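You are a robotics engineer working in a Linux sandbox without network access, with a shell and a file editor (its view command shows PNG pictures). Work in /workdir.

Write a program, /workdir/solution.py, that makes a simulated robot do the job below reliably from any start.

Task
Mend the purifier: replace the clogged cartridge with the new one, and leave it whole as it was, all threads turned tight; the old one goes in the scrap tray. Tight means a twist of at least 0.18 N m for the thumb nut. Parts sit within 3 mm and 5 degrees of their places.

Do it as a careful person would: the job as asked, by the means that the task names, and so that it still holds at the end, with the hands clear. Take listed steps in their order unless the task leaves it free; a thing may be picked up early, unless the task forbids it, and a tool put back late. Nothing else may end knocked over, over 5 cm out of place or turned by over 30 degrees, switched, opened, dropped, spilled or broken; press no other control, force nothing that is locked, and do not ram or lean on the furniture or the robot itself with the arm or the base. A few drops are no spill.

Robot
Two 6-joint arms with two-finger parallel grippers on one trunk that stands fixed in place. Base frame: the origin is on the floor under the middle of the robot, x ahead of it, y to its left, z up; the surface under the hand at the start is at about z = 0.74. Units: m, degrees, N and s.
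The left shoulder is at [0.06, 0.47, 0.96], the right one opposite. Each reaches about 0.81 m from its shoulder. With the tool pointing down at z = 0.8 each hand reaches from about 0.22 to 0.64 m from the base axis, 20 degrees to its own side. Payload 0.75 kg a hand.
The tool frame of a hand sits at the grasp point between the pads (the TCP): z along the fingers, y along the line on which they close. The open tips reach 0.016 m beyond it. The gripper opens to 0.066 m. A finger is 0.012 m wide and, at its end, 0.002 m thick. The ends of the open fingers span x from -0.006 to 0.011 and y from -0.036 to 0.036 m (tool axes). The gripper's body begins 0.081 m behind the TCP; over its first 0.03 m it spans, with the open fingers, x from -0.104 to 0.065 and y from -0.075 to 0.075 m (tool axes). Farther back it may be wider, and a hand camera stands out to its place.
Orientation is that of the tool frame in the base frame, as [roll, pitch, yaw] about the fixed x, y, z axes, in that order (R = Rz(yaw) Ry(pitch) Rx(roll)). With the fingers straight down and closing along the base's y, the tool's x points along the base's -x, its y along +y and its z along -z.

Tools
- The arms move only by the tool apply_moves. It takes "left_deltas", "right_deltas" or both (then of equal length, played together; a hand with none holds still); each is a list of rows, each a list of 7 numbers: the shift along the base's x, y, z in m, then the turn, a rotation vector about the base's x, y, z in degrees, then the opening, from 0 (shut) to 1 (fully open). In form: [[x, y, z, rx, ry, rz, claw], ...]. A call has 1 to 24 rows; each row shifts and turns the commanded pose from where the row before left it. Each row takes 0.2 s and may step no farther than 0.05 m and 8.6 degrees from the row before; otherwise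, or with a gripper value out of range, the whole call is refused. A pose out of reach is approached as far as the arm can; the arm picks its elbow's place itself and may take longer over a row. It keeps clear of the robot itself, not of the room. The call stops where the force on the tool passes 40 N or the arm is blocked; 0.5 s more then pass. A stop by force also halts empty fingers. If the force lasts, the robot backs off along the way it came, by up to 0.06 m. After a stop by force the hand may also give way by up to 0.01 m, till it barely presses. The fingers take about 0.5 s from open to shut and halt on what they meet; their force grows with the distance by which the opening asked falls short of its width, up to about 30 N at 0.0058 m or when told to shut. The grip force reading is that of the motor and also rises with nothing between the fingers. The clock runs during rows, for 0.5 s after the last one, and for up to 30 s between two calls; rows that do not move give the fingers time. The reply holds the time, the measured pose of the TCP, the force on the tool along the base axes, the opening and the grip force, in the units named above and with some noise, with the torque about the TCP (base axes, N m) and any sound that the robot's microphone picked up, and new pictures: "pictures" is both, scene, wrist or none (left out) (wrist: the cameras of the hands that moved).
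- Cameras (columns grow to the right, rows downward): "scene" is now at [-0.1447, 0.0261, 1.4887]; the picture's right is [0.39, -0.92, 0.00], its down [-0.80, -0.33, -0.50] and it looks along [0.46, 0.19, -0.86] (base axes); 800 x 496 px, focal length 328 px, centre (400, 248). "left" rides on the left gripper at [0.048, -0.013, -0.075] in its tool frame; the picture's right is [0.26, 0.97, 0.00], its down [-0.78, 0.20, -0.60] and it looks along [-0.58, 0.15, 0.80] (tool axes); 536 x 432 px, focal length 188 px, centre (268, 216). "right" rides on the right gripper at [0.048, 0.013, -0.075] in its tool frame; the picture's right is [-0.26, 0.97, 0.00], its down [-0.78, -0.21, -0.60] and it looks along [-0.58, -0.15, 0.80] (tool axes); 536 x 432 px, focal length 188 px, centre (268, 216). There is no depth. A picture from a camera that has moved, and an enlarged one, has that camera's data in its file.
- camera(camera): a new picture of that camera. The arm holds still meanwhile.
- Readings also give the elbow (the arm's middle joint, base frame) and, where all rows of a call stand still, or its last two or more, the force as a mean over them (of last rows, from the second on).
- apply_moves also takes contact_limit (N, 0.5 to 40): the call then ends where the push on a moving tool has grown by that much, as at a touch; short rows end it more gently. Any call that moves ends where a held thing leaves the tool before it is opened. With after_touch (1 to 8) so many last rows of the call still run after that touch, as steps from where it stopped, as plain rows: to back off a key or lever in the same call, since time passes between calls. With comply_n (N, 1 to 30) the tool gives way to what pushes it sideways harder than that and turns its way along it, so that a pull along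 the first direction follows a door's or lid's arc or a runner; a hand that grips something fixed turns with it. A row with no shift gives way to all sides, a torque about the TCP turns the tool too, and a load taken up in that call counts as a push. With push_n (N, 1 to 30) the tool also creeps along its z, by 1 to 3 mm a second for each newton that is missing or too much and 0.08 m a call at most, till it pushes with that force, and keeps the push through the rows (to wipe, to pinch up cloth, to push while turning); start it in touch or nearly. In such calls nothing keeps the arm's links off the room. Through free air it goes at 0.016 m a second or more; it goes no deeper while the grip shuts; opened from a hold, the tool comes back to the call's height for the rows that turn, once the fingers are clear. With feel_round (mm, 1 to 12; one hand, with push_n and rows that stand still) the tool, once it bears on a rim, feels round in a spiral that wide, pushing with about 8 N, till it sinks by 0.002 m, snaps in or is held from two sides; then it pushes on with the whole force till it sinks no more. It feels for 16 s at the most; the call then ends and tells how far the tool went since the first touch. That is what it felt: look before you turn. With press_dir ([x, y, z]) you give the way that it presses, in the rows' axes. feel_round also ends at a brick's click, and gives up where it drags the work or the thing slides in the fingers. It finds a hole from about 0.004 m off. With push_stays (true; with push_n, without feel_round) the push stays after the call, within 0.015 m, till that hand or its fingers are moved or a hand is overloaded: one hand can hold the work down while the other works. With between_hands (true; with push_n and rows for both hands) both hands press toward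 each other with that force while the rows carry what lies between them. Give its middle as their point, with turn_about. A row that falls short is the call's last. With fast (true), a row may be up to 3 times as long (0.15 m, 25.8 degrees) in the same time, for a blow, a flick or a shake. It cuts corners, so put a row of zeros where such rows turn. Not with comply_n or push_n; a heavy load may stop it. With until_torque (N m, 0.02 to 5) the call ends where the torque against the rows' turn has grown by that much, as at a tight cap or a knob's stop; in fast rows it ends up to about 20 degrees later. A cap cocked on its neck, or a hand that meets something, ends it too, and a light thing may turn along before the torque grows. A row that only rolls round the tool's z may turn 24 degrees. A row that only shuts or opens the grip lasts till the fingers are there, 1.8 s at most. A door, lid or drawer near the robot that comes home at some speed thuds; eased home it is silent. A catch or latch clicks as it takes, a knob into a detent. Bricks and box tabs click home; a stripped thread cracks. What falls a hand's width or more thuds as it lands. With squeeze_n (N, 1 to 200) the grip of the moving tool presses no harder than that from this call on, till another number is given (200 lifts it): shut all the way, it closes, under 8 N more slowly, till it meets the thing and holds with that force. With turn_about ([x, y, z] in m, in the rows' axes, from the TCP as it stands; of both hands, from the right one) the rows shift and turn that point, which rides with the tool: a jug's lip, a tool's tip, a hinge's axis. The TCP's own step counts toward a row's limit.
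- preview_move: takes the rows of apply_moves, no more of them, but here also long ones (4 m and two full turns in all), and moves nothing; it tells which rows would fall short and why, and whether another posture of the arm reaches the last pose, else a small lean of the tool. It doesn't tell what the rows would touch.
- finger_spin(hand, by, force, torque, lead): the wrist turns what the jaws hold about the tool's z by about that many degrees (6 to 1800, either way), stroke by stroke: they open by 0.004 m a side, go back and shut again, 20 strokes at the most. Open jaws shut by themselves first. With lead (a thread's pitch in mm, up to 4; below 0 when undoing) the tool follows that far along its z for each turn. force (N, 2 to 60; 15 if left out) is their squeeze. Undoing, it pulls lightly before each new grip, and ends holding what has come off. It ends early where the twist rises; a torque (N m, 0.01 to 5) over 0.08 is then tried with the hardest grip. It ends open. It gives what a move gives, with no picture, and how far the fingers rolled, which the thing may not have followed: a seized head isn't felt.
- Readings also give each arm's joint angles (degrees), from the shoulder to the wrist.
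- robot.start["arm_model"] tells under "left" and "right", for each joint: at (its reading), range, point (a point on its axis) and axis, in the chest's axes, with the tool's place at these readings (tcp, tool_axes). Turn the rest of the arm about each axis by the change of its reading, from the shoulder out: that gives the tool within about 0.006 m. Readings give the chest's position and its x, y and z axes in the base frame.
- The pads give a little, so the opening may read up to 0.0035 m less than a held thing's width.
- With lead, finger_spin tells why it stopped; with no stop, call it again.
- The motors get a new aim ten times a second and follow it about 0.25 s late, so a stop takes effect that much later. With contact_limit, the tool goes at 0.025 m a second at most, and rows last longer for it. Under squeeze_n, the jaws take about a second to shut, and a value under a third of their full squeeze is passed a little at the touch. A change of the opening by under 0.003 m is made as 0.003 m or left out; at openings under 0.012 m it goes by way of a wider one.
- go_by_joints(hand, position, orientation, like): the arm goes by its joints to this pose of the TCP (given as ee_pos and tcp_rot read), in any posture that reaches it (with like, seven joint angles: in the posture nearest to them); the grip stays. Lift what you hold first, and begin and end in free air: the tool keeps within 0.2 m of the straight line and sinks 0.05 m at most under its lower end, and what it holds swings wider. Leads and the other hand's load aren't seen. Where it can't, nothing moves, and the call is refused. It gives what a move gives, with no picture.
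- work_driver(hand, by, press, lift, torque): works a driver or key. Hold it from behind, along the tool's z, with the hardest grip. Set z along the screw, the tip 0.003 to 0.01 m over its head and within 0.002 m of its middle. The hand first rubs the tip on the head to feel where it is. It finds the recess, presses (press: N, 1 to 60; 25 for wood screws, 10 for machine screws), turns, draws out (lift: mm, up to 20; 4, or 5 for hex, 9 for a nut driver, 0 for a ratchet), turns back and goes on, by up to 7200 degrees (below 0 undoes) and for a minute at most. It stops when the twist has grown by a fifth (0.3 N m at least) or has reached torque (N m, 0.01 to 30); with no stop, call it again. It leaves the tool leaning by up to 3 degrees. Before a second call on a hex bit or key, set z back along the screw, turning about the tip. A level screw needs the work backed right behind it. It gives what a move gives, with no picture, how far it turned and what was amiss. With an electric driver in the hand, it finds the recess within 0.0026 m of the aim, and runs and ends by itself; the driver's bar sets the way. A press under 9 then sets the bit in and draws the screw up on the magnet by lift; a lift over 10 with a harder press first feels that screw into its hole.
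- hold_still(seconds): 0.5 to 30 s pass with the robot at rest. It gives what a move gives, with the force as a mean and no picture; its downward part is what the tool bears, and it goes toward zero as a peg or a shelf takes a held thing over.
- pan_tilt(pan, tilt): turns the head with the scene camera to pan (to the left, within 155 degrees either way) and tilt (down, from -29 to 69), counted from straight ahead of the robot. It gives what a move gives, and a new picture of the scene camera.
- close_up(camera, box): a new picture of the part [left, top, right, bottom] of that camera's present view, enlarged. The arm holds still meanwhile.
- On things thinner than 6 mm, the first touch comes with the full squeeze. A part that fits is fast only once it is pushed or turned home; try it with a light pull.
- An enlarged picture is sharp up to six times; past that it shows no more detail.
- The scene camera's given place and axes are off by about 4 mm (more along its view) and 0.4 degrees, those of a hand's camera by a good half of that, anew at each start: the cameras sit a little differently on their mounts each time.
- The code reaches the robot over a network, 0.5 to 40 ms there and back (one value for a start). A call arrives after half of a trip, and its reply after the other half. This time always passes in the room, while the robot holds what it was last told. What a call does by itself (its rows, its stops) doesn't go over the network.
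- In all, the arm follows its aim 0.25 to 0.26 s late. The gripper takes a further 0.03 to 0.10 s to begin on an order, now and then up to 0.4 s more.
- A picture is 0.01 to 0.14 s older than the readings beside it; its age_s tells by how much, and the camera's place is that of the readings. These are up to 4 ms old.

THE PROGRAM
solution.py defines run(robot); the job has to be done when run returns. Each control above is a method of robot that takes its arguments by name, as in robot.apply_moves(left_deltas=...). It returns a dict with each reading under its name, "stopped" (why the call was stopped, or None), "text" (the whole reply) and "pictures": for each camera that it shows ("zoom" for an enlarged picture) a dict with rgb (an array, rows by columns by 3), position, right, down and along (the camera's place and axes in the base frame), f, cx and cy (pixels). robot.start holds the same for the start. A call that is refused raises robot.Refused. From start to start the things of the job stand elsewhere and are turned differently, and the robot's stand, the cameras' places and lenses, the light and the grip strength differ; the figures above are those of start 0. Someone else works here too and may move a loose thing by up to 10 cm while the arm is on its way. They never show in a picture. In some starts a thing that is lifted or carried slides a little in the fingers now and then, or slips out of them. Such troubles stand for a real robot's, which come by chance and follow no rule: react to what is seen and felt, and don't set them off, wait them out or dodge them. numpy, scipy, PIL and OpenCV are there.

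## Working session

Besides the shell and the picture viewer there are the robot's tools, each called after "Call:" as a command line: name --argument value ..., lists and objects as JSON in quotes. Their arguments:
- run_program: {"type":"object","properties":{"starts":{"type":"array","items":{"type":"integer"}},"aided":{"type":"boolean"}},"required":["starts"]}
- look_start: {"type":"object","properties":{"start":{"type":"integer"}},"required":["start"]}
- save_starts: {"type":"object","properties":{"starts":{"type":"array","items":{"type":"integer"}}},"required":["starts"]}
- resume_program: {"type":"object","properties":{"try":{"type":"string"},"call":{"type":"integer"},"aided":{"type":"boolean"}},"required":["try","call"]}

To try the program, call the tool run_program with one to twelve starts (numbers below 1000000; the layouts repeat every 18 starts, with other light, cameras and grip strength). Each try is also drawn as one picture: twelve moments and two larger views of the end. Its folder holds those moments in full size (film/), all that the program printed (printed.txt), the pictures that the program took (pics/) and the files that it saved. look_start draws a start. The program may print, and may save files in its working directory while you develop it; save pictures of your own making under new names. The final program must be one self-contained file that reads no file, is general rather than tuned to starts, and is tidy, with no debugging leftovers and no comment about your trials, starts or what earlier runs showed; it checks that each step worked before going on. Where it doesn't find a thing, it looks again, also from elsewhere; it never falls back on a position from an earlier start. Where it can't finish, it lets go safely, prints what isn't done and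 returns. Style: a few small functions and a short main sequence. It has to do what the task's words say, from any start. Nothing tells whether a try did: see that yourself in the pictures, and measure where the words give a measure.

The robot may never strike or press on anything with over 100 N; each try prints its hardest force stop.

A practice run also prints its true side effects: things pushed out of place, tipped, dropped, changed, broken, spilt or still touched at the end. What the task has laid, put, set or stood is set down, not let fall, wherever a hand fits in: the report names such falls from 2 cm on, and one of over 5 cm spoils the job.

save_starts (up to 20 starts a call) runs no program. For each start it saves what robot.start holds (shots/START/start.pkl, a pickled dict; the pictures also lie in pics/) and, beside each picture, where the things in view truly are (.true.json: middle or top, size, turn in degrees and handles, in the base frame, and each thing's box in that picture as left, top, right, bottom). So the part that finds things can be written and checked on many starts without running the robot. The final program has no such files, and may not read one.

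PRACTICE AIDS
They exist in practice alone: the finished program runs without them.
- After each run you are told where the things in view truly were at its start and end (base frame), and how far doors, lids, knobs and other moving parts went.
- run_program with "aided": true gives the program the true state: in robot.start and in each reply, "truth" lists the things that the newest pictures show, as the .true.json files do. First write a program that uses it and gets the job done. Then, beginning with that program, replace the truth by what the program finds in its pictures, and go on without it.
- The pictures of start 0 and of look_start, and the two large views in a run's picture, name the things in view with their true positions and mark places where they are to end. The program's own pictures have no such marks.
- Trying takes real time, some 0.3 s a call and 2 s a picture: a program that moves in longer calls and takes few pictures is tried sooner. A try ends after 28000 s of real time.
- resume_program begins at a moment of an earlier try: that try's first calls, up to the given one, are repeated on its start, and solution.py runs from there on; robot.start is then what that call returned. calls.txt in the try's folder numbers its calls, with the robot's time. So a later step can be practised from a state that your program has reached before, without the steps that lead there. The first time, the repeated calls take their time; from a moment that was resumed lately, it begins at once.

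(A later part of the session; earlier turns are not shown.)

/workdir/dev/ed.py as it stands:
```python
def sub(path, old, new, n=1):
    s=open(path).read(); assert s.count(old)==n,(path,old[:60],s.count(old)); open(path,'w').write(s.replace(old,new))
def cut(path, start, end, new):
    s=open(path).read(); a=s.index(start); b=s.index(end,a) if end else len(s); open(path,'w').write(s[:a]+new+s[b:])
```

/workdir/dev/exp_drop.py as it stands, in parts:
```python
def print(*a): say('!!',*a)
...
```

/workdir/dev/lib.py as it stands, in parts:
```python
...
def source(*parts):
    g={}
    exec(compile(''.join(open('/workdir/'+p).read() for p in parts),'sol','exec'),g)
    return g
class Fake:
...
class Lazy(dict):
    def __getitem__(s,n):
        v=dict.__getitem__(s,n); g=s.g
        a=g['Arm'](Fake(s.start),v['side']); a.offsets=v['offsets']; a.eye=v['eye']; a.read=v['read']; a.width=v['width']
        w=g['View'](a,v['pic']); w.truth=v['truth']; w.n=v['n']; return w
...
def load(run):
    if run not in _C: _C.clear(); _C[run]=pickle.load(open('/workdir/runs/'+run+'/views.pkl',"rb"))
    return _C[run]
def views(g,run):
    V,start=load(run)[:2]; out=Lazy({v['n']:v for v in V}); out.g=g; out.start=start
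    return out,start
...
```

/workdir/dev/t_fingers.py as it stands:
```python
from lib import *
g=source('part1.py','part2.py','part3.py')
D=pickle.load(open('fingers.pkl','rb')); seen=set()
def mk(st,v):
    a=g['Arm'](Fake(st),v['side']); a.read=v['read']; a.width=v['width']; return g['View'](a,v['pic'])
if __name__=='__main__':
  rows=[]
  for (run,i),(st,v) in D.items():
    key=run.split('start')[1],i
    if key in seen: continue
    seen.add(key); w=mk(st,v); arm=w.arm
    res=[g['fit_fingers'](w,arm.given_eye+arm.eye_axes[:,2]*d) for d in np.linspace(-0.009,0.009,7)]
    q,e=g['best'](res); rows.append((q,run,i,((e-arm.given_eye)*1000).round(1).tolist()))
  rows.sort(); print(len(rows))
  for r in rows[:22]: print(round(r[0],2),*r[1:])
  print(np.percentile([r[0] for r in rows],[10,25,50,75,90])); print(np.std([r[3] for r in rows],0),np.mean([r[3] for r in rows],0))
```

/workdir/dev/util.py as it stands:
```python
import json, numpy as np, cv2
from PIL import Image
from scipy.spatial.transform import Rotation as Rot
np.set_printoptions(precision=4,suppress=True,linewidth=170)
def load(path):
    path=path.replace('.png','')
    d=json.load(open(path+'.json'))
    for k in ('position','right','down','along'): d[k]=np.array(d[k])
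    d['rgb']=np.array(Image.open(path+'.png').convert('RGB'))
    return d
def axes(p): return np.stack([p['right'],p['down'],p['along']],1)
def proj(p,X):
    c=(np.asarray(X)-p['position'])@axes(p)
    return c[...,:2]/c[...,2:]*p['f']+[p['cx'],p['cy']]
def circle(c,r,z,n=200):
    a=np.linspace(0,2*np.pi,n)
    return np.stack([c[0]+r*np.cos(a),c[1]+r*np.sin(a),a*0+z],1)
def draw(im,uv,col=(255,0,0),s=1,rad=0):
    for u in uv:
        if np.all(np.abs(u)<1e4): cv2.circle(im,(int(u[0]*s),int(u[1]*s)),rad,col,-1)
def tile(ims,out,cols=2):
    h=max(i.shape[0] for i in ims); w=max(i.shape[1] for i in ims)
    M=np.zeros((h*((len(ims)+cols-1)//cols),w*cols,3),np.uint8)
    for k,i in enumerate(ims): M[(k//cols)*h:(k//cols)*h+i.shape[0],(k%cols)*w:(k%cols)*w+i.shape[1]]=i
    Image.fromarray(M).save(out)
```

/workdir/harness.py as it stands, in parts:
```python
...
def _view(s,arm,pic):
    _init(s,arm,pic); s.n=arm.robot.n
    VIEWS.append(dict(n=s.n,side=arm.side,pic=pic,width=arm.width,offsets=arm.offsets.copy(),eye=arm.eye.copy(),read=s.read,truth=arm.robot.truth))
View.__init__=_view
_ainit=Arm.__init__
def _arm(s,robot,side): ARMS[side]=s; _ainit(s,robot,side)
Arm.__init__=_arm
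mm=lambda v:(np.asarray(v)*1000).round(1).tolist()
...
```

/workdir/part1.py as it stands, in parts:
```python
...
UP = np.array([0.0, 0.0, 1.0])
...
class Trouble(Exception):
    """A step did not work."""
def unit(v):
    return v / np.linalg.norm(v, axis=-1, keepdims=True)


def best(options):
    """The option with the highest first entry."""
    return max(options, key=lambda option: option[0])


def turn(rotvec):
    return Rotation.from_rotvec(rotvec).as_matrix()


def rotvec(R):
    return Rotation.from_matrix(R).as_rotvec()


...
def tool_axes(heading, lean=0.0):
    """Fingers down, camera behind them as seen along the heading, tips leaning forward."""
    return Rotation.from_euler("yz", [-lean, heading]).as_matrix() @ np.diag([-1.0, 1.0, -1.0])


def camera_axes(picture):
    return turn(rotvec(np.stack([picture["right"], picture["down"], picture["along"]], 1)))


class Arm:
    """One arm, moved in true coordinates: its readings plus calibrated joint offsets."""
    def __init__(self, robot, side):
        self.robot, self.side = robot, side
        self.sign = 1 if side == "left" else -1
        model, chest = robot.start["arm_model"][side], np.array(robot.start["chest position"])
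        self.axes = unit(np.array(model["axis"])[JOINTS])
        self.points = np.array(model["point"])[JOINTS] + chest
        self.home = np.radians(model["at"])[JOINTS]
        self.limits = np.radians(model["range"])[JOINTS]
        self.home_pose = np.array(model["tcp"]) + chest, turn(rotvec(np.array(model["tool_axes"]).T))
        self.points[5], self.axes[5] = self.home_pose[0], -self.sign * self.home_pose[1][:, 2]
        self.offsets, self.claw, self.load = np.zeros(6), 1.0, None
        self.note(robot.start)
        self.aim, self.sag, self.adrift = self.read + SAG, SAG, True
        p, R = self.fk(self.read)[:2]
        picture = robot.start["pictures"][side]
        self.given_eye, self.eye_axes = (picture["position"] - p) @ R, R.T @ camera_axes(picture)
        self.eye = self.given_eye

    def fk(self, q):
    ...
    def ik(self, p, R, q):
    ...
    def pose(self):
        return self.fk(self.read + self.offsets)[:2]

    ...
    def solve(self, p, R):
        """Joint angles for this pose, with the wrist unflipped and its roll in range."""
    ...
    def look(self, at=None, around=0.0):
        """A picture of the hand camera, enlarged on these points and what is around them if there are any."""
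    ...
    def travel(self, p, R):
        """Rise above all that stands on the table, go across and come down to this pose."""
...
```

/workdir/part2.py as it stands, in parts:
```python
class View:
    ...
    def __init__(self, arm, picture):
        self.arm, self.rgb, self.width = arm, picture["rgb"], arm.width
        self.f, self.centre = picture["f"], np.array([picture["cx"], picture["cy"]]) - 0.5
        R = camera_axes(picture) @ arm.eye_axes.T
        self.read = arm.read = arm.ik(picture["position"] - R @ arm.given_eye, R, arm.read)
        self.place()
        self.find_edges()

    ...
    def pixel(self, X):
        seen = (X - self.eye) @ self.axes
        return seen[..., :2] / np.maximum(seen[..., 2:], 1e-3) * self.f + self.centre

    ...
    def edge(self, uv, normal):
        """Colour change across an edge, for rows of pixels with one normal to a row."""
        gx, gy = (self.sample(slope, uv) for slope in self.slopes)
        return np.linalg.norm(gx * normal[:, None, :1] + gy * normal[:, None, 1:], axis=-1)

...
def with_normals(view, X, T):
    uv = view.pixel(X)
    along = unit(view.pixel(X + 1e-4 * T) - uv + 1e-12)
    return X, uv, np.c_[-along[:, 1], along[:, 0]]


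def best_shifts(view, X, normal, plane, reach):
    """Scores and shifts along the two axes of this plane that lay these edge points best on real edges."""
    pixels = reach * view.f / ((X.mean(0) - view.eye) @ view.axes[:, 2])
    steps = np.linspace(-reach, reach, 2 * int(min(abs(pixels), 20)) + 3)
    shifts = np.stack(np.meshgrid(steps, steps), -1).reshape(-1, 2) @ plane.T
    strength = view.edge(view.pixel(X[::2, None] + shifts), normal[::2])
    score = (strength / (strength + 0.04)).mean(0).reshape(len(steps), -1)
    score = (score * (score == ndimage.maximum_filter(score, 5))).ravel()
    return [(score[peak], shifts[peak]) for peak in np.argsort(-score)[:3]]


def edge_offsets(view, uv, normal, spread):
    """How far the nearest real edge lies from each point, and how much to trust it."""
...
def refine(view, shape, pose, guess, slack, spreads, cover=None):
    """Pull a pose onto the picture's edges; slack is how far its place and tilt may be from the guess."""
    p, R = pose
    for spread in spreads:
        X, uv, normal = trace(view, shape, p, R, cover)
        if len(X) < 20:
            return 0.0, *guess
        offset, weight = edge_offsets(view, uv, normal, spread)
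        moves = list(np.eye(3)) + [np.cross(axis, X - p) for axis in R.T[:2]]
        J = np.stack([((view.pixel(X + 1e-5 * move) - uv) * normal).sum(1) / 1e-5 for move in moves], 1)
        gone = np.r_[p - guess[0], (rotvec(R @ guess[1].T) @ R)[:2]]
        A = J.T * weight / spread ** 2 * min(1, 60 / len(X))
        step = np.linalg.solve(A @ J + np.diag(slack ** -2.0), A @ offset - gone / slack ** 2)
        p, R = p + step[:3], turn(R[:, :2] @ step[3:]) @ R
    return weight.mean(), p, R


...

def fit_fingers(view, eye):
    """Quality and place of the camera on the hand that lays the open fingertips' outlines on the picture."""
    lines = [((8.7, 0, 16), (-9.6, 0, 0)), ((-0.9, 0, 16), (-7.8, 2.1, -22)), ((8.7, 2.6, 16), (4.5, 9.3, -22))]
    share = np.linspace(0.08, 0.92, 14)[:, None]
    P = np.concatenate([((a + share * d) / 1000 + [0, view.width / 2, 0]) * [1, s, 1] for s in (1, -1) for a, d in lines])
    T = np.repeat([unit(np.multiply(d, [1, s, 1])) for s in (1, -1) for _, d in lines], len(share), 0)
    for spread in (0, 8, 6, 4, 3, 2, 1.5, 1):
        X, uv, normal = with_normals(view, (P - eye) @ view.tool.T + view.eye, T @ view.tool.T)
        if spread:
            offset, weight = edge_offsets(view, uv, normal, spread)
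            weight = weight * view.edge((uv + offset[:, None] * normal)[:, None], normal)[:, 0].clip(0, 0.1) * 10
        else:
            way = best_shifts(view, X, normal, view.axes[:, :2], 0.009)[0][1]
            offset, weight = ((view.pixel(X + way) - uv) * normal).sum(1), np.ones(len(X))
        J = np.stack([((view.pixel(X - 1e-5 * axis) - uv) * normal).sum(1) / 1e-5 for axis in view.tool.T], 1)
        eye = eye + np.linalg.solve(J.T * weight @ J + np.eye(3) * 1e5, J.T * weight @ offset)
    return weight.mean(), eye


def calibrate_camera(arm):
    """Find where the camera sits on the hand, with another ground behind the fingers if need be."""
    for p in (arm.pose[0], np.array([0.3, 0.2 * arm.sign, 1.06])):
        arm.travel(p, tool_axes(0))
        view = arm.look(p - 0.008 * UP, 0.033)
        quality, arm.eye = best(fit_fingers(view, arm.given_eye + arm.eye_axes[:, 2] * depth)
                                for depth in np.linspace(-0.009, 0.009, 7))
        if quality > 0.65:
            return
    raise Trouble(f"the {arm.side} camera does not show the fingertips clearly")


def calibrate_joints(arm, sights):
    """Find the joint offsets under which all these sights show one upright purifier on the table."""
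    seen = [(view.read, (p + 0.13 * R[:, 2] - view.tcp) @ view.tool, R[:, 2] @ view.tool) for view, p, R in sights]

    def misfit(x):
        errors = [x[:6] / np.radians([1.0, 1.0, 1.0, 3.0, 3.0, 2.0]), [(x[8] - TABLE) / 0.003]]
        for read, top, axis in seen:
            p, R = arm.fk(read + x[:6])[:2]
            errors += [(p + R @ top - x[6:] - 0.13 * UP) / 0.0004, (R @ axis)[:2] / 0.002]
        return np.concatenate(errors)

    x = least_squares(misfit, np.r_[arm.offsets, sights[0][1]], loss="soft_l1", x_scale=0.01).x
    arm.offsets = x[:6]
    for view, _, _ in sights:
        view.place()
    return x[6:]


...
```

```bash
cd /workdir/dev && cat > t_creep3.py <<'E'
from lib import *
from scipy.spatial.transform import Rotation
g=source('part1.py','part2.py','part3.py')
for run in sys.argv[1:]:
    V,start,tape,F=load(run); VV={v['n']:v for v in V}
    for side in ('left','right'):
        arm=g['Arm'](Fake(start),side); last=start; A=[];y=[]; Q=[]
        for n,(name,kw,r) in enumerate(tape):
            if side+'_ee_pos' in r: last=r
            if n in VV and VV[n]['side']==side:
                pic=VV[n]['pic']; R=g['camera_axes'](pic)@arm.eye_axes.T
                A.append(np.c_[R,np.eye(3)]); y.append(pic['position']-np.array(last[side+'_ee_pos']))
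        A=np.concatenate(A); y=np.concatenate(y)*1000; w=np.ones(len(y))
        for _ in range(10):
            x=np.linalg.lstsq(A*w[:,None],y*w,rcond=None)[0]; e=y-A@x; w=1/np.sqrt(1+(e/0.2)**2)
        e=np.linalg.norm(e.reshape(-1,3),axis=1)
        R0=Rotation.from_euler('xyz',start[side+'_tcp_rot'],degrees=True).as_matrix()
        e0=(start['pictures'][side]['position']-start[side+'_ee_pos'])*1000-R0@x[:3]-x[3:]
        print(run[-3:],side[0],'a',x[:3].round(2),'b',x[3:].round(2),'resid',np.percentile(e,[50,90,100]).round(2),'start',e0.round(2))
E
python t_creep3.py $(cd ../runs; ls -d 025*); python - <<'E'
import pickle
V,start,tape,F=pickle.load(open('/workdir/runs/025_start171/views.pkl','rb'))
print({k:v for k,v in tape[452][2].items() if k!='pictures'}); print({k:v for k,v in tape[452][2]['pictures']['zoom'].items() if k!='rgb'}); print(start['arm_model']['right']['tcp'],start['right_ee_pos'],start['chest position'],start['arm_model']['right']['at'],start['right_joint angles'])
E
```

```text
148 l a [ 47.63 -12.62 -75.07] b [ 1.04  0.59 -0.01] resid [0.24 0.42 1.16] start [-0.34 -0.14 -0.12]
148 r a [ 47.54  12.64 -74.95] b [0.68 0.44 0.86] resid [0.19 0.28 0.38] start [-0.02  0.05  0.14]
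150 l a [ 47.54 -12.53 -72.99] b [1.25 0.06 2.13] resid [0.18 0.3  0.4 ] start [ 0.19 -0.05  0.07]
150 r a [ 47.56  12.69 -75.07] b [1.03 0.15 0.78] resid [0.25 0.39 0.67] start [-0.2  -0.05 -0.14]
152 l a [ 47.65 -12.78 -75.02] b [-1.38  0.37 -0.02] resid [0.24 0.43 0.6 ] start [-0.03 -0.19  0.14]
152 r a [ 47.75  12.43 -75.11] b [-1.16  0.26  0.88] resid [0.23 0.38 0.47] start [ 0.06 -0.17 -0.16]
162 l a [ 47.67 -12.52 -74.08] b [1.24 0.42 1.  ] resid [0.23 0.37 0.56] start [ 0.12 -0.22  0.12]
162 r a [ 47.88  12.53 -75.15] b [1.09 0.57 0.55] resid [0.26 0.39 0.43] start [ 0.21 -0.13  0.09]
163 l a [ 47.68 -12.71 -75.14] b [ 1.52  0.01 -0.11] resid [0.25 0.42 0.47] start [-0.21 -0.08 -0.17]
163 r a [ 47.53  12.72 -74.79] b [ 1.09 -0.1   1.12] resid [0.24 0.38 0.42] start [-0.09  0.26 -0.17]
164 l a [ 47.42 -12.72 -75.26] b [-0.11 -1.19 -0.08] resid [0.16 0.31 0.35] start [-0.07 -0.03 -0.22]
164 r a [ 47.7   12.65 -75.08] b [ 0.1  -1.07  0.69] resid [0.24 0.35 1.07] start [ 0.19 -0.02 -0.02]
165 l a [ 47.72 -12.63 -75.56] b [ 1.05 -0.43 -0.5 ] resid [0.29 0.46 0.8 ] start [-0.01  0.01  0.18]
165 r a [ 47.83  12.55 -74.94] b [ 0.93 -0.26  0.73] resid [0.22 0.36 0.44] start [-0.24 -0.14  0.09]
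167 l a [ 47.72 -12.44 -76.28] b [ 0.76 -1.04 -1.17] resid [0.25 0.44 0.52] start [ 0.08  0.3  -0.17]
167 r a [ 47.85  12.78 -75.17] b [ 0.7  -0.66  0.31] resid [0.24 0.4  0.45] start [-0.12 -0.33  0.26]
171 l a [ 47.91 -12.57 -72.99] b [1.02 1.1  2.14] resid [0.07 0.39 0.49] start [-0.1  -0.08 -0.05]
171 r a [ 47.79  12.44 -75.01] b [0.59 1.13 0.9 ] resid [0.25 0.4  3.93] start [-0.2   0.39  0.19]
175 l a [ 47.64 -12.59 -74.01] b [0.35 1.02 1.08] resid [0.26 0.44 0.62] start [ 0.07 -0.22 -0.24]
175 r a [ 47.55  12.56 -74.96] b [0.2  0.83 0.7 ] resid [0.2  0.32 0.37] start [ 0.08  0.06 -0.13]
177 l a [ 47.53 -12.72 -75.22] b [ 0.17 -1.34 -0.13] resid [0.25 0.39 0.5 ] start [-0.04 -0.08 -0.04]
177 r a [ 47.62  12.42 -75.09] b [ 0.2  -1.09  1.02] resid [0.17 0.3  0.41] start [ 0.01  0.23 -0.26]
178 l a [ 47.6  -12.48 -75.03] b [-0.94 -0.71  0.02] resid [0.27 0.4  0.6 ] start [0.12 0.01 0.07]
178 r a [ 47.69  12.73 -75.21] b [-0.59 -0.42  0.31] resid [0.24 0.37 0.41] start [-0.11 -0.21  0.05]
{'stopped': None, 'text': '3.66 times; it has an f, cx and cy of its own', '3.66 times; it has an f, cx and cy of its own': '', 'truth': [{'name': 'purifier base', 'centre': [0.426, -0.132, 0.811], 'size': [0.139, 0.124, 0.142], 'yaw': -139.0, 'tilt': 0, 'foot_top_z': [0.74, 0.882]}, {'name': 'centring ring', 'centre': [0.432, -0.126, 0.766], 'size': [0.034, 0.034, 0.008], 'yaw': -139.0, 'tilt': 0, 'foot_top_z': [0.762, 0.77]}, {'name': 'centring ring', 'centre': [0.434, -0.124, 0.909], 'size': [0.034, 0.034, 0.008], 'yaw': -138.0, 'tilt': 0, 'foot_top_z': [0.904, 0.913]}, {'name': 'carbon block', 'centre': [0.307, -0.513, 0.751], 'size': [0.04, 0.04, 0.022], 'yaw': 110.0, 'tilt': 0, 'foot_top_z': [0.74, 0.762]}, {'name': 'clear housing', 'centre': [0.295, -0.29, 0.79], 'size': [0.058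, 0.058, 0.1], 'yaw': 156.0, 'tilt': 0, 'foot_top_z': [0.74, 0.84]}, {'name': 'housing lid', 'centre': [0.295, -0.29, 0.842], 'size': [0.058, 0.058, 0.016], 'yaw': 156.0, 'tilt': 0, 'foot_top_z': [0.834, 0.85]}, {'name': 'new cartridge', 'centre': [0.433, -0.127, 0.8], 'size': [0.04, 0.04, 0.06], 'yaw': 138.0, 'tilt': 180, 'foot_top_z': [0.77, 0.83]}, {'name': 'thumb nut', 'centre': [0.376, -0.548, 0.747], 'size': [0.028, 0.028, 0.015], 'yaw': 57.0, 'tilt': 0, 'foot_top_z': [0.74, 0.755]}, {'name': 'clogged cartridge', 'centre': [0.442, -0.379, 0.774], 'size': [0.04, 0.04, 0.06], 'yaw': 130.0, 'tilt': 0, 'foot_top_z': [0.744, 0.804]}, {'name': 'filter scrap', 'top': [0.443, -0.374, 0.744], 'size': [0.134, 0.104], 'yaw': -98.0}, {'name': 'leaflet', 'centre': [0.659, -0.265, 0.873], 'size': [0.42, 0.193, 0.265], 'yaw': -94.0, 'tilt': 0, 'foot_top_z': [0.74, 1.005]}, {'name': 'scrap tray', 'centre': [0.443, -0.374, 0.755], 'size': [0.14, 0.11, 0.03], 'yaw': -98.0, 'tilt': 0, 'foot_top_z': [0.74, 0.77]}, {'name': 'parts board', 'centre': [0.477, 0.137, 0.752], 'size': [0.1, 0.1, 0.024], 'yaw': -110.0, 'tilt': 0, 'foot_top_z': [0.74, 0.764]}]}
{'position': array([ 0.4339, -0.1725,  0.9994]), 'right': array([-0.9985,  0.0533,  0.0118]), 'down': array([0.0499, 0.8046, 0.5916]), 'along': array([ 0.022 ,  0.5914, -0.8061]), 'f': 687.7, 'cx': 279.0, 'cy': 292.9, 'age_s': 0.038}
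[0.341, -0.3009, 0.1236] [0.3412, -0.301, 1.0836] [0.0, 0.0, 0.9599] [31.01, -5.35, 0.0, 91.7, 0.05, 94.45, 30.83] [31.0, -5.4, 0.0, 91.7, 0.0, 94.4, 30.8]
```

```bash
cd /workdir/dev && cat > t_creep4.py <<'E'
from lib import *
from scipy.spatial.transform import Rotation
g=source('part1.py','part2.py','part3.py')
allE=[];allR=[]
for run in sys.argv[1:]:
    V,start,tape,F=load(run); VV={v['n']:v for v in V}
    for side in ('left','right'):
        arm=g['Arm'](Fake(start),side); last=start; y=[]; info=[]; rots=[]
        a=np.array([47.65,-12.6*arm.sign,-75.05])/1000
        for n,(name,kw,r) in enumerate(tape):
            if side+'_ee_pos' in r: last=r; ln=n
            if n in VV and VV[n]['side']==side:
                pic=VV[n]['pic']; R=g['camera_axes'](pic)@arm.eye_axes.T
                Rr=Rotation.from_euler('xyz',last[side+'_tcp_rot'],degrees=True).as_matrix()
                y.append(pic['position']-np.array(last[side+'_ee_pos'])-R@a); info.append((n,ln,tape[ln][0])); rots.append(g['rotvec'](Rr.T@R))
        y=np.array(y)*1000; y-=np.median(y,0); rots=np.degrees(rots); rots-=np.median(rots,0)
        allE+=list(y); allR+=list(rots)
        for e,i,r in zip(y,info,rots):
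            if np.linalg.norm(e)>0.75 or np.linalg.norm(r)>0.25: print(run,side,i,e.round(1),r.round(2))
print(len(allE),np.std(allE,0),np.std(allR,0))
E
python t_creep4.py $(cd ../runs; ls -d 025* 021*)
```

```text
021_start148 left (143, 141, 'apply_moves') [0.4 0.1 0.5] [-0.   -0.07  0.32]
021_start148 left (762, 760, 'apply_moves') [-0.1  0.1  0. ] [-0.02 -0.1  -0.28]
021_start148 left (802, 800, 'apply_moves') [ 0.1  0.1 -1.3] [-0.   -0.09  0.02]
021_start148 left (823, 821, 'apply_moves') [-0.1  0.2  0.1] [ 0.02 -0.05 -0.26]
021_start150 right (745, 743, 'apply_moves') [-0.1 -0.1  0.2] [ 0.09 -0.05 -0.33]
021_start150 right (758, 756, 'apply_moves') [-0.  -0.1  0.1] [ 0.09 -0.11 -0.32]
021_start150 right (789, 787, 'apply_moves') [-0.3 -0.3  0.1] [ 0.11 -0.05 -0.26]
021_start150 right (805, 803, 'apply_moves') [-0.4 -0.5  0. ] [ 0.05 -0.22 -0.31]
021_start152 left (194, 192, 'apply_moves') [ 0.5  0.4 -0.2] [ 0.25 -0.07  0.09]
021_start152 left (205, 203, 'apply_moves') [ 0.3  0.5 -0.1] [ 0.24 -0.02  0.35]
021_start152 left (219, 217, 'apply_moves') [ 0.3  0.  -0.1] [ 0.2  -0.11  0.16]
021_start154 left (70, 66, 'apply_moves') [ 0.2 -0.6  0.5] [-0.02 -0.09  0.06]
021_start157 left (104, 102, 'apply_moves') [ 0.1 -0.1  0.6] [-0.08 -0.11  0.25]
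021_start157 left (127, 125, 'apply_moves') [ 0.1 -0.1  0.2] [-0.02 -0.04  0.33]
021_start157 left (149, 147, 'apply_moves') [-0.2 -0.2  0.1] [ 0.04 -0.05  0.25]
021_start158 left (98, 96, 'apply_moves') [ 0.3  0.1 -0.2] [-0.03  0.24  0.07]
021_start158 left (120, 118, 'apply_moves') [ 0.4 -0.1 -0.2] [-0.08  0.23  0.05]
021_start158 left (143, 142, 'apply_moves') [ 0.3  0.2 -0.1] [0.03 0.26 0.05]
021_start158 left (144, 142, 'apply_moves') [ 0.6  0.4 -0.1] [0.13 0.3  0.04]
021_start159 left (45, 44, 'apply_moves') [0.7 0.9 0.1] [-0.04 -0.03 -0.01]
021_start159 left (49, 48, 'apply_moves') [0.4 0.7 0.1] [0.03 0.01 0.05]
021_start159 left (75, 70, 'apply_moves') [-0.1 -0.7  0.3] [0.   0.02 0.01]
021_start159 left (84, 83, 'apply_moves') [ 0.5  1.  -0.2] [0.   0.01 0.02]
021_start159 left (86, 85, 'apply_moves') [ 0.2  0.9 -0.1] [ 0.02  0.02 -0.  ]
021_start159 left (116, 115, 'apply_moves') [ 1.3 -0.7  2. ] [-0.   -0.01  0.03]
021_start159 left (118, 117, 'apply_moves') [ 1.5 -1.2  1.9] [ 0.01 -0.01  0.05]
021_start159 left (120, 119, 'apply_moves') [ 1.4 -1.1  2. ] [0.05 0.03 0.02]
021_start159 left (152, 151, 'apply_moves') [ 1.9 -0.6 -0. ] [0.01 0.   0.05]
021_start159 left (153, 151, 'apply_moves') [ 1.9 -0.6  0.1] [-0.01 -0.    0.13]
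021_start159 left (162, 161, 'apply_moves') [ 2.1 -0.7 -0. ] [0.02 0.04 0.06]
021_start159 left (163, 161, 'apply_moves') [ 2.1 -0.7  0.2] [0.03 0.03 0.15]
021_start159 left (174, 173, 'apply_moves') [ 1.9 -0.6  0.2] [-0.   -0.04  0.01]
021_start159 left (175, 173, 'apply_moves') [ 1.9 -0.5  0.2] [ 0.   -0.04  0.01]
021_start159 left (185, 184, 'apply_moves') [ 2.5 -0.6  0.3] [-0.04 -0.03  0.03]
021_start159 left (186, 184, 'apply_moves') [ 2.5 -0.4  0. ] [-0.02 -0.03  0.23]
021_start159 left (198, 197, 'apply_moves') [ 1.8 -0.5  0.1] [ 0.03 -0.04  0.05]
021_start159 left (199, 197, 'apply_moves') [ 1.9 -0.7 -0. ] [0.02 0.   0.16]
021_start159 left (211, 210, 'apply_moves') [ 2.1 -0.4 -0.2] [ 0.02 -0.07  0.  ]
021_start159 left (212, 210, 'apply_moves') [ 2.2 -0.5 -0.2] [ 0.01 -0.02  0.11]
021_start159 left (224, 223, 'apply_moves') [ 2.2 -0.5  0.1] [ 0.01 -0.06 -0.01]
021_start159 left (225, 223, 'apply_moves') [ 2.3 -0.1  0.1] [ 0.02 -0.11  0.13]
021_start159 left (305, 304, 'apply_moves') [-0.1  0.8 -0.1] [ 0.    0.   -0.02]
021_start159 left (554, 553, 'apply_moves') [0.3 0.9 0.1] [-0.05  0.04 -0.  ]
021_start159 left (618, 617, 'apply_moves') [ 0.1  0.8 -0.1] [-0.06 -0.06 -0.01]
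021_start159 left (641, 640, 'apply_moves') [0.  0.7 0.3] [-0.01  0.02 -0.02]
021_start159 left (642, 640, 'apply_moves') [0.  0.7 0.4] [-0.01  0.01 -0.02]
021_start159 left (660, 659, 'apply_moves') [ 1.6 -1.3 -0.3] [-0.04 -0.   -0.03]
021_start159 left (661, 659, 'apply_moves') [ 1.6 -1.3 -0.3] [-0.03 -0.   -0.03]
021_start159 left (663, 662, 'apply_moves') [ 1.7 -1.   0.1] [-0.04 -0.06 -0.02]
021_start159 left (678, 677, 'apply_moves') [ 1.3 -1.4 -0.2] [-0.02 -0.   -0.01]
021_start159 left (679, 677, 'apply_moves') [ 1.4 -1.4 -0.2] [-0.02  0.   -0.12]
021_start159 left (687, 686, 'apply_moves') [ 1.3 -1.3  0.1] [ 0.04 -0.06 -0.05]
021_start159 left (688, 686, 'apply_moves') [ 1.2 -1.3  0.1] [ 0.06 -0.07 -0.12]
021_start159 left (699, 698, 'apply_moves') [ 1.4 -0.9 -0.1] [ 0.01 -0.03  0.02]
021_start159 left (700, 698, 'apply_moves') [ 1.4 -1.  -0.1] [ 0.   -0.02 -0.09]
021_start159 left (710, 709, 'apply_moves') [ 1.5 -1.2  0.2] [ 0.02 -0.03 -0.06]
021_start159 left (711, 709, 'apply_moves') [ 1.4 -1.2 -0.1] [ 0.02 -0.04 -0.19]
021_start159 left (727, 726, 'apply_moves') [ 1.8 -0.9 -0.1] [0.02 0.   0.03]
021_start159 left (728, 726, 'apply_moves') [ 1.7 -1.  -0.2] [ 0.01 -0.   -0.07]
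021_start159 left (745, 744, 'apply_moves') [ 1.7 -1.1  0. ] [ 0.02  0.03 -0.04]
021_start159 left (746, 744, 'apply_moves') [ 1.7 -1.1 -0.2] [ 0.02  0.04 -0.14]
021_start160 left (183, 181, 'apply_moves') [-0.2  0.2  0.2] [ 0.13 -0.11  0.23]
021_start160 left (207, 205, 'apply_moves') [-0.   0.3  0. ] [ 0.13 -0.06  0.24]
021_start163 left (226, 224, 'apply_moves') [0.2 0.1 0. ] [-0.    0.07  0.24]
021_start173 left (793, 791, 'apply_moves') [0.7 0.3 0.1] [ 0.07  0.   -0.11]
025_start148 left (726, 725, 'apply_moves') [-0.1 -0.1  0.8] [-0.04 -0.08 -0.13]
025_start148 left (727, 725, 'apply_moves') [ 0.2 -0.2  1.1] [-0.02 -0.02 -0.21]
025_start148 left (757, 755, 'apply_moves') [ 0.1  0.1 -1. ] [-0.08 -0.11 -0.16]
025_start148 left (784, 782, 'apply_moves') [ 0.3 -0.1  1. ] [ 0.06  0.1  -0.31]
025_start150 right (141, 140, 'apply_moves') [-0.2 -0.4  0.2] [ 0.13 -0.12  0.2 ]
025_start150 right (142, 140, 'apply_moves') [-0.4 -0.5  0.3] [ 0.19 -0.25  0.35]
025_start150 right (152, 150, 'apply_moves') [ 0.2 -0.2  0.4] [0.13 0.01 0.24]
025_start152 left (226, 224, 'apply_moves') [0.1 0.1 0. ] [ 0.18 -0.14  0.18]
025_start152 left (269, 267, 'apply_moves') [0.1 0.3 0.2] [ 0.13 -0.1   0.38]
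025_start152 left (282, 280, 'apply_moves') [ 0.2 -0.1 -0.2] [ 0.14 -0.07  0.37]
025_start162 left (729, 727, 'apply_moves') [-0.1  0.   0. ] [-0.08  0.06 -0.37]
025_start164 right (168, 166, 'apply_moves') [ 0.2  0.2 -0.3] [-0.05  0.    0.29]
025_start164 right (210, 208, 'apply_moves') [0.6 0.  0.1] [-0.18  0.05  0.18]
025_start164 right (745, 743, 'apply_moves') [0.2 0.2 0.1] [-0.07  0.05 -0.44]
025_start164 right (755, 753, 'apply_moves') [-0.1 -0.1 -0.2] [-0.08 -0.02 -0.24]
025_start164 right (778, 776, 'apply_moves') [0.6 0.9 0.1] [ 0.01  0.27 -0.26]
025_start165 left (83, 81, 'apply_moves') [ 0.4  0.1 -0.1] [0.15 0.14 0.19]
025_start165 left (92, 90, 'apply_moves') [ 0.5 -0.3 -0.6] [0.11 0.12 0.11]
025_start165 left (624, 622, 'apply_moves') [ 0.2  0.  -0.5] [ 0.18 -0.03 -0.27]
025_start167 left (111, 109, 'apply_moves') [ 0.3 -0.5  0.2] [-0.12  0.29  0.03]
025_start167 left (141, 139, 'apply_moves') [-0.1  0.1  0.1] [-0.21  0.08  0.17]
025_start171 right (166, 164, 'apply_moves') [-0.2  0.3 -0. ] [0.05 0.1  0.3 ]
025_start171 right (178, 176, 'apply_moves') [-0.2  0.1  0.2] [0.05 0.1  0.23]
025_start171 right (189, 187, 'apply_moves') [0.  0.5 0. ] [0.03 0.11 0.3 ]
025_start171 right (580, 578, 'apply_moves') [0.5 0.4 1.5] [ 0.28 -0.1   0.01]
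025_start171 right (683, 681, 'apply_moves') [ 0.1 -0.1  1.2] [ 0.1  -0.09  0.02]
025_start171 right (962, 959, 'apply_moves') [ 0.4 -0.   1.6] [ 0.05 -0.07  0.06]
025_start171 right (975, 972, 'apply_moves') [0.9 0.6 3.3] [ 0.25 -0.18  0.02]
025_start171 right (982, 979, 'apply_moves') [-0.1 -0.2  2.5] [ 0.16 -0.13  0.03]
025_start171 right (992, 989, 'apply_moves') [0.9 0.5 2.7] [ 0.32 -0.19  0.02]
025_start171 right (1006, 1003, 'apply_moves') [0.7 0.7 3.8] [ 0.27 -0.2  -0.  ]
025_start171 right (1134, 1132, 'apply_moves') [-0.2  0.4  0. ] [ 0.06  0.04 -0.25]
025_start175 left (663, 661, 'apply_moves') [0.1 0.2 0.3] [ 0.05  0.   -0.45]
025_start177 left (169, 167, 'apply_moves') [-0.2  0.1  0.2] [ 0.07 -0.16  0.23]
025_start177 left (180, 178, 'apply_moves') [-0.2  0.6  0.2] [ 0.13 -0.16  0.21]
025_start177 left (219, 217, 'apply_moves') [0.1 0.3 0.2] [ 0.15 -0.2   0.11]
025_start177 left (233, 231, 'apply_moves') [-0.2  0.4  0.4] [ 0.11 -0.21  0.17]
025_start177 left (727, 725, 'apply_moves') [0.4 0.4 0.2] [ 0.11 -0.18 -0.33]
025_start177 left (742, 740, 'apply_moves') [-0.   0.4  0.1] [ 0.04 -0.15 -0.24]
025_start178 left (160, 159, 'apply_moves') [-0.1 -0.3 -0.1] [-0.25 -0.09  0.06]
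025_start178 left (161, 159, 'apply_moves') [-0.1 -0.3 -0.1] [-0.25 -0.09  0.19]
025_start178 left (209, 207, 'apply_moves') [-0.2 -0.2  0.3] [-0.23 -0.04  0.15]
025_start178 left (219, 218, 'apply_moves') [ 0.3 -0.1  0.1] [-0.25 -0.07  0.03]
025_start178 left (220, 218, 'apply_moves') [ 0.1 -0.2  0.1] [-0.3  -0.09  0.17]
025_start178 left (657, 655, 'apply_moves') [-0.3 -0.1  0.2] [-0.17  0.08 -0.33]
025_start178 left (690, 688, 'apply_moves') [-0.2 -0.1 -0.2] [-0.22  0.02 -0.15]
3296 [0.2479 0.2059 0.2112] [0.0568 0.0572 0.057 ]
```

```bash
cd /workdir/dev && cat > e25.py <<'E'
from ed import *
p1,p2='/workdir/part1.py','/workdir/part2.py'
sub(p1,'''def camera_axes(picture):
    return turn(rotvec(np.stack([picture["right"], picture["down"], picture["along"]], 1)))


''','')
sub(p1,'''        self.given_eye, self.eye_axes = (picture["position"] - p) @ R, R.T @ camera_axes(picture)
        self.eye = self.given_eye
''','''        self.eye = (picture["position"] - p) @ R
        self.eye_axes = turn(rotvec(R.T @ np.stack([picture["right"], picture["down"], picture["along"]], 1)))
''')
sub(p2,'''        self.arm, self.rgb, self.width = arm, picture["rgb"], arm.width
''','''        self.arm, self.read, self.width, self.rgb = arm, arm.read, arm.width, picture["rgb"]
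''')
sub(p2,'''        R = camera_axes(picture) @ arm.eye_axes.T
        self.read = arm.read = arm.ik(picture["position"] - R @ arm.given_eye, R, arm.read)
''','')
cut(p2,'def fit_fingers','def calibrate_joints','''def fit_fingers(view, eye):
    """Quality, place and axes of the camera on the hand that lay the open fingertips' outlines on the picture."""
    lines = [((8.7, 0, 16), (-9.6, 0, 0)), ((-0.9, 0, 16), (-7.8, 2.1, -22)), ((8.7, 2.6, 16), (4.5, 9.3, -22))]
    share, skew = np.linspace(0.08, 0.92, 14)[:, None], np.zeros(3)
    P = np.concatenate([((a + share * d) / 1000 + [0, view.width / 2, 0]) * [1, s, 1] for s in (1, -1) for a, d in lines])
    T = np.repeat([unit(np.multiply(d, [1, s, 1])) for s in (1, -1) for _, d in lines], len(share), 0)
    for spread in (0, 8, 6, 4, 3, 2, 1.5, 1, 1):
        R = view.tool @ turn(-skew)
        X, uv, normal = with_normals(view, (P - eye) @ R.T + view.eye, T @ R.T)
        if spread:
            offset, weight = edge_offsets(view, uv, normal, spread)
            weight = weight * view.edge((uv + offset[:, None] * normal)[:, None], normal)[:, 0].clip(0, 0.1) * 10
        else:
            way = best_shifts(view, X, normal, view.axes[:, :2], 0.009)[0][1]
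            offset, weight = ((view.pixel(X + way) - uv) * normal).sum(1), np.ones(len(X))
        J = -pixel_rates(view, X, uv, normal, list(R.T) + [np.cross(axis, X - view.eye) for axis in R.T])
        stiff = np.repeat([1e5, (400 * (spread or 100)) ** 2], 3)
        step = np.linalg.solve(J.T * weight @ J + np.diag(stiff), J.T * weight @ offset - stiff * np.r_[0, 0, 0, skew])
        eye, skew = eye + step[:3], skew + step[3:]
    return weight.mean(), eye, turn(skew) @ view.tool.T @ view.axes


def calibrate_camera(arm):
    """Find how the camera sits on the hand, with another ground behind the fingers if need be."""
    for p in [arm.pose[0]] + [np.array([0.3, y * arm.sign, 1.06]) for y in (0.2, 0.42)]:
        arm.travel(p, tool_axes(0))
        view = arm.look(p - 0.008 * UP, 0.033)
        quality, *mount = best(fit_fingers(view, arm.eye + arm.eye_axes[:, 2] * depth)
                               for depth in np.linspace(-0.012, 0.012, 9))
        if quality > 0.82:
            arm.eye, arm.eye_axes = mount
            return
    raise Trouble(f"the {arm.side} camera does not show the fingertips clearly")


''')
sub(p2,'''def best_shifts(''','''def pixel_rates(view, X, uv, normal, moves):
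    """How fast each edge point crosses its edge in the picture under each of these moves."""
    return np.stack([((view.pixel(X + 1e-5 * move) - uv) * normal).sum(1) / 1e-5 for move in moves], 1)


def best_shifts(''')
sub(p2,'''        moves = list(np.eye(3)) + [np.cross(axis, X - p) for axis in R.T[:2]]
        J = np.stack([((view.pixel(X + 1e-5 * move) - uv) * normal).sum(1) / 1e-5 for move in moves], 1)
''','''        J = pixel_rates(view, X, uv, normal, list(np.eye(3)) + [np.cross(axis, X - p) for axis in R.T[:2]])
''')
h='/workdir/harness.py'
sub(h,"eye=arm.eye.copy(),","eye=arm.eye.copy(),eye_axes=arm.eye_axes.copy(),")
sub(h,"_ainit(s,robot,side)\n","_ainit(s,robot,side); s.given_eye=s.eye\n")
sub('/workdir/dev/lib.py',"a.eye=v['eye'];","a.eye=v['eye']; a.eye_axes=v.get('eye_axes',a.eye_axes);")
E
python e25.py && cat > t_fingers4.py <<'E'
from t_fingers import *
rows=[]; seen=set()
for (run,i),(st,v) in D.items():
    key=run.split('start')[1],i
    if key in seen: continue
    seen.add(key); w=mk(st,v); arm=w.arm
    res=[g['fit_fingers'](w,arm.eye+arm.eye_axes[:,2]*d) for d in np.linspace(-0.012,0.012,9)]
    q,e,A=g['best'](res); other=max([r[0] for r in res if np.linalg.norm(r[1]-e)>0.0015]+[0])
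    rows.append((round(q,2),run,i,((e-[0.04765,-0.0126*arm.sign,-0.07505])*1000).round(1).tolist(),np.degrees(g['rotvec'](arm.eye_axes.T@A)).round(2).tolist(),round(other,2)))
rows.sort(); print(*rows[:4],sep='\n'); print([r for r in rows if '167' in r[1] or '159' in r[1]]); print(np.std([r[3] for r in rows],0),np.mean([r[3] for r in rows],0),np.abs([r[3] for r in rows]).max(0),sorted(r[5] for r in rows)[-5:])
E
python t_fingers4.py; ls ../runs/023*; ls | head -100 | tr '\n' ' '
```

```text
(np.float64(0.87), '012_start109', 0, [-2.6, 1.0, 2.6], [-0.02, -0.01, 0.01], np.float64(0.53))
(np.float64(0.87), '012_start109', 1, [-1.9, 0.0, 4.3], [-0.0, -0.05, 0.21], np.float64(0.52))
(np.float64(0.87), '012_start112', 1, [-2.1, -0.3, 1.3], [-0.02, -0.04, -0.01], np.float64(0.41))
(np.float64(0.87), '012_start113', 0, [-1.3, -0.6, 2.9], [0.07, 0.03, -0.15], np.float64(0.58))
[(np.float64(0.92), '021_start159', 1, [2.4, 2.7, 0.4], [-0.02, 0.02, -0.15], np.float64(0.59)), (np.float64(0.93), '021_start159', 0, [-4.3, -0.6, 2.2], [0.07, 0.01, -0.2], np.float64(0.62)), (np.float64(0.97), '025_start167', 1, [2.7, 0.7, -0.5], [0.02, -0.02, 0.14], np.float64(0.45)), (np.float64(0.98), '025_start167', 0, [-0.6, -0.6, -1.0], [0.05, 0.07, -0.37], np.float64(0.73))]
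[1.9893 1.4371 2.3726] [ 0.47   -0.134   0.2347] [4.7 4.8 6.3] [np.float64(0.72), np.float64(0.73), np.float64(0.74), np.float64(0.77), np.float64(0.79)]
calls.txt
film
film.png
pics
prev.pkl
printed.txt
solution.py
brief.py ca.py cal009.pkl catch.py drift.py e22.py e22b.py e23.py e24.py e25.py ed.py exp_drop.py exp_move.py exp_nut.py exp_roll.py fingers.pkl fit.py fits.pkl fo.py gaps.py hs.py kin.py lib.py lid.py lid2.py log.sh maps.py mk_fingers.py moved.py nutside.py nutside2.py nutup.py nutup2.py nutup3.py o.png oor.py oor2.py ov_fingers.py part1_v1.py part1_v2.py part1_v3.py part1_v4.py part1_v5.py part1_v6.py part1_v7.py part1_v8.py part1_v9.py part2_v1.py part2_v3.py part2_v4.py part2_v5.py part2_v6.py part2_v7.py part2_v8.py part2_v9.py part3_v1.py part3_v2.py part3_v3.py part3_v4.py part3_v5.py part3_v6.py part3_v7.py part3_v8.py part3_v9.py qs.py rg.py rg2.py show.py sl.py sl2.py spots.py t1.py t10.py t11.py t12.py t13.py t14.py t15.py t16.py t17.py t18.py t19.py t2.py t20.py t21.py t22.py t23.py t24.py t25.py t26.py t27.py t28.py t29.py t3.py t30.py t31.py t32.py t33.py t34.py t35.py 
```

```bash
cd /workdir/dev && cat ../runs/023*/solution.py | tail -40; python - <<'E'
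import pickle,glob
d=pickle.load(open(glob.glob('/workdir/runs/023*/prev.pkl')[0],'rb'))
print(type(d),len(d)); 
for x in (list(d.items()) if isinstance(d,dict) else d)[:3]: print(str(x)[:900])
E
cat oor2.py | head -50
```

```text
import numpy as np, pickle
from scipy.spatial.transform import Rotation as Ro
def run(robot):
    s=robot.start; p0=np.array(s['left_ee_pos']); R0=Ro.from_euler('xyz',s['left_tcp_rot'],degrees=True).as_matrix(); out=[]; rng=np.random.default_rng(0)
    for k in range(420):
        x,y=rng.uniform(0.2,0.34),rng.uniform(-0.02,0.5); b=np.arctan2(y-.47,x-.06)
        if np.hypot(x-.06,y-.47)<0.22: continue
        lean=np.radians(rng.choice([-32,-32,43,43,0,0,16])); h=b+np.radians(rng.choice([-90,-75,75,90]) if abs(lean)>.4 else rng.uniform(-135,135))
        R=Ro.from_euler('yz',[-lean,h]).as_matrix()@np.diag([-1.,1,-1])
        rows=[[*(np.array([x,y,0.95])-p0),*np.degrees(Ro.from_matrix(R@R0.T).as_rotvec()),0.7],[0,0,-0.195,0,0,0,0.7]]
        try: t=robot.preview_move(left_deltas=[[float(v) for v in r] for r in rows])['text']
        except robot.Refused as e: t='REF '+str(e)
        out.append((x,y,h,lean,t))
    pickle.dump(out,open('prev.pkl','wb'))
<class 'list'> 348
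(0.2891746362250036, 0.12028909115721255, np.float64(-2.5614824573658157), np.float64(0.7504915783575618), 'every row is in reach')
(0.3277857808188811, 0.29545060339893353, np.float64(-0.3720789909916575), np.float64(0.2792526803190927), 'every row is in reach')
(0.33091013933028757, 0.4042438481431967, np.float64(-2.5814077995981926), np.float64(0.0), 'every row is in reach')
from lib import *
from scipy.spatial.transform import Rotation as Ro
C=np.array([[x,y,-0.081] for x in(-.104,-.05,0,.065) for y in(-.075,0,.075)])
rows=[]
for run in sys.argv[1:]:
    t=load(run)[2]; seen={}
    for n,(name,kw,r) in enumerate(t):
        for s in('left','right'):
            if s+'_deltas' in kw:
                p=np.array(r[s+'_ee_pos']); R=Ro.from_euler('xyz',r[s+'_tcp_rot'],degrees=True).as_matrix()
                if p[2]<0.80 and np.hypot(*p[:2])<0.36:
                    X=C@R.T+p; k=np.hypot(X[:,0],X[:,1]).argmin(); key=tuple((p[:2]/0.03).round())
                    v=(p[2],'BODY' in r['text'].replace("robot's body",'BODY'),p.round(3).tolist(),round(r[s+'_tcp_rot'][2]),X[k].round(3).tolist(),round(np.hypot(*X[k,:2]),3),C[k,:2].tolist())
                    if key not in seen or v[0]<seen[key][0] or v[1]: seen[key]=v
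    rows+=[(v[5],run[9:],*v[1:]) for v in seen.values()]
for r in sorted(rows)[:32]: print(*r)
```

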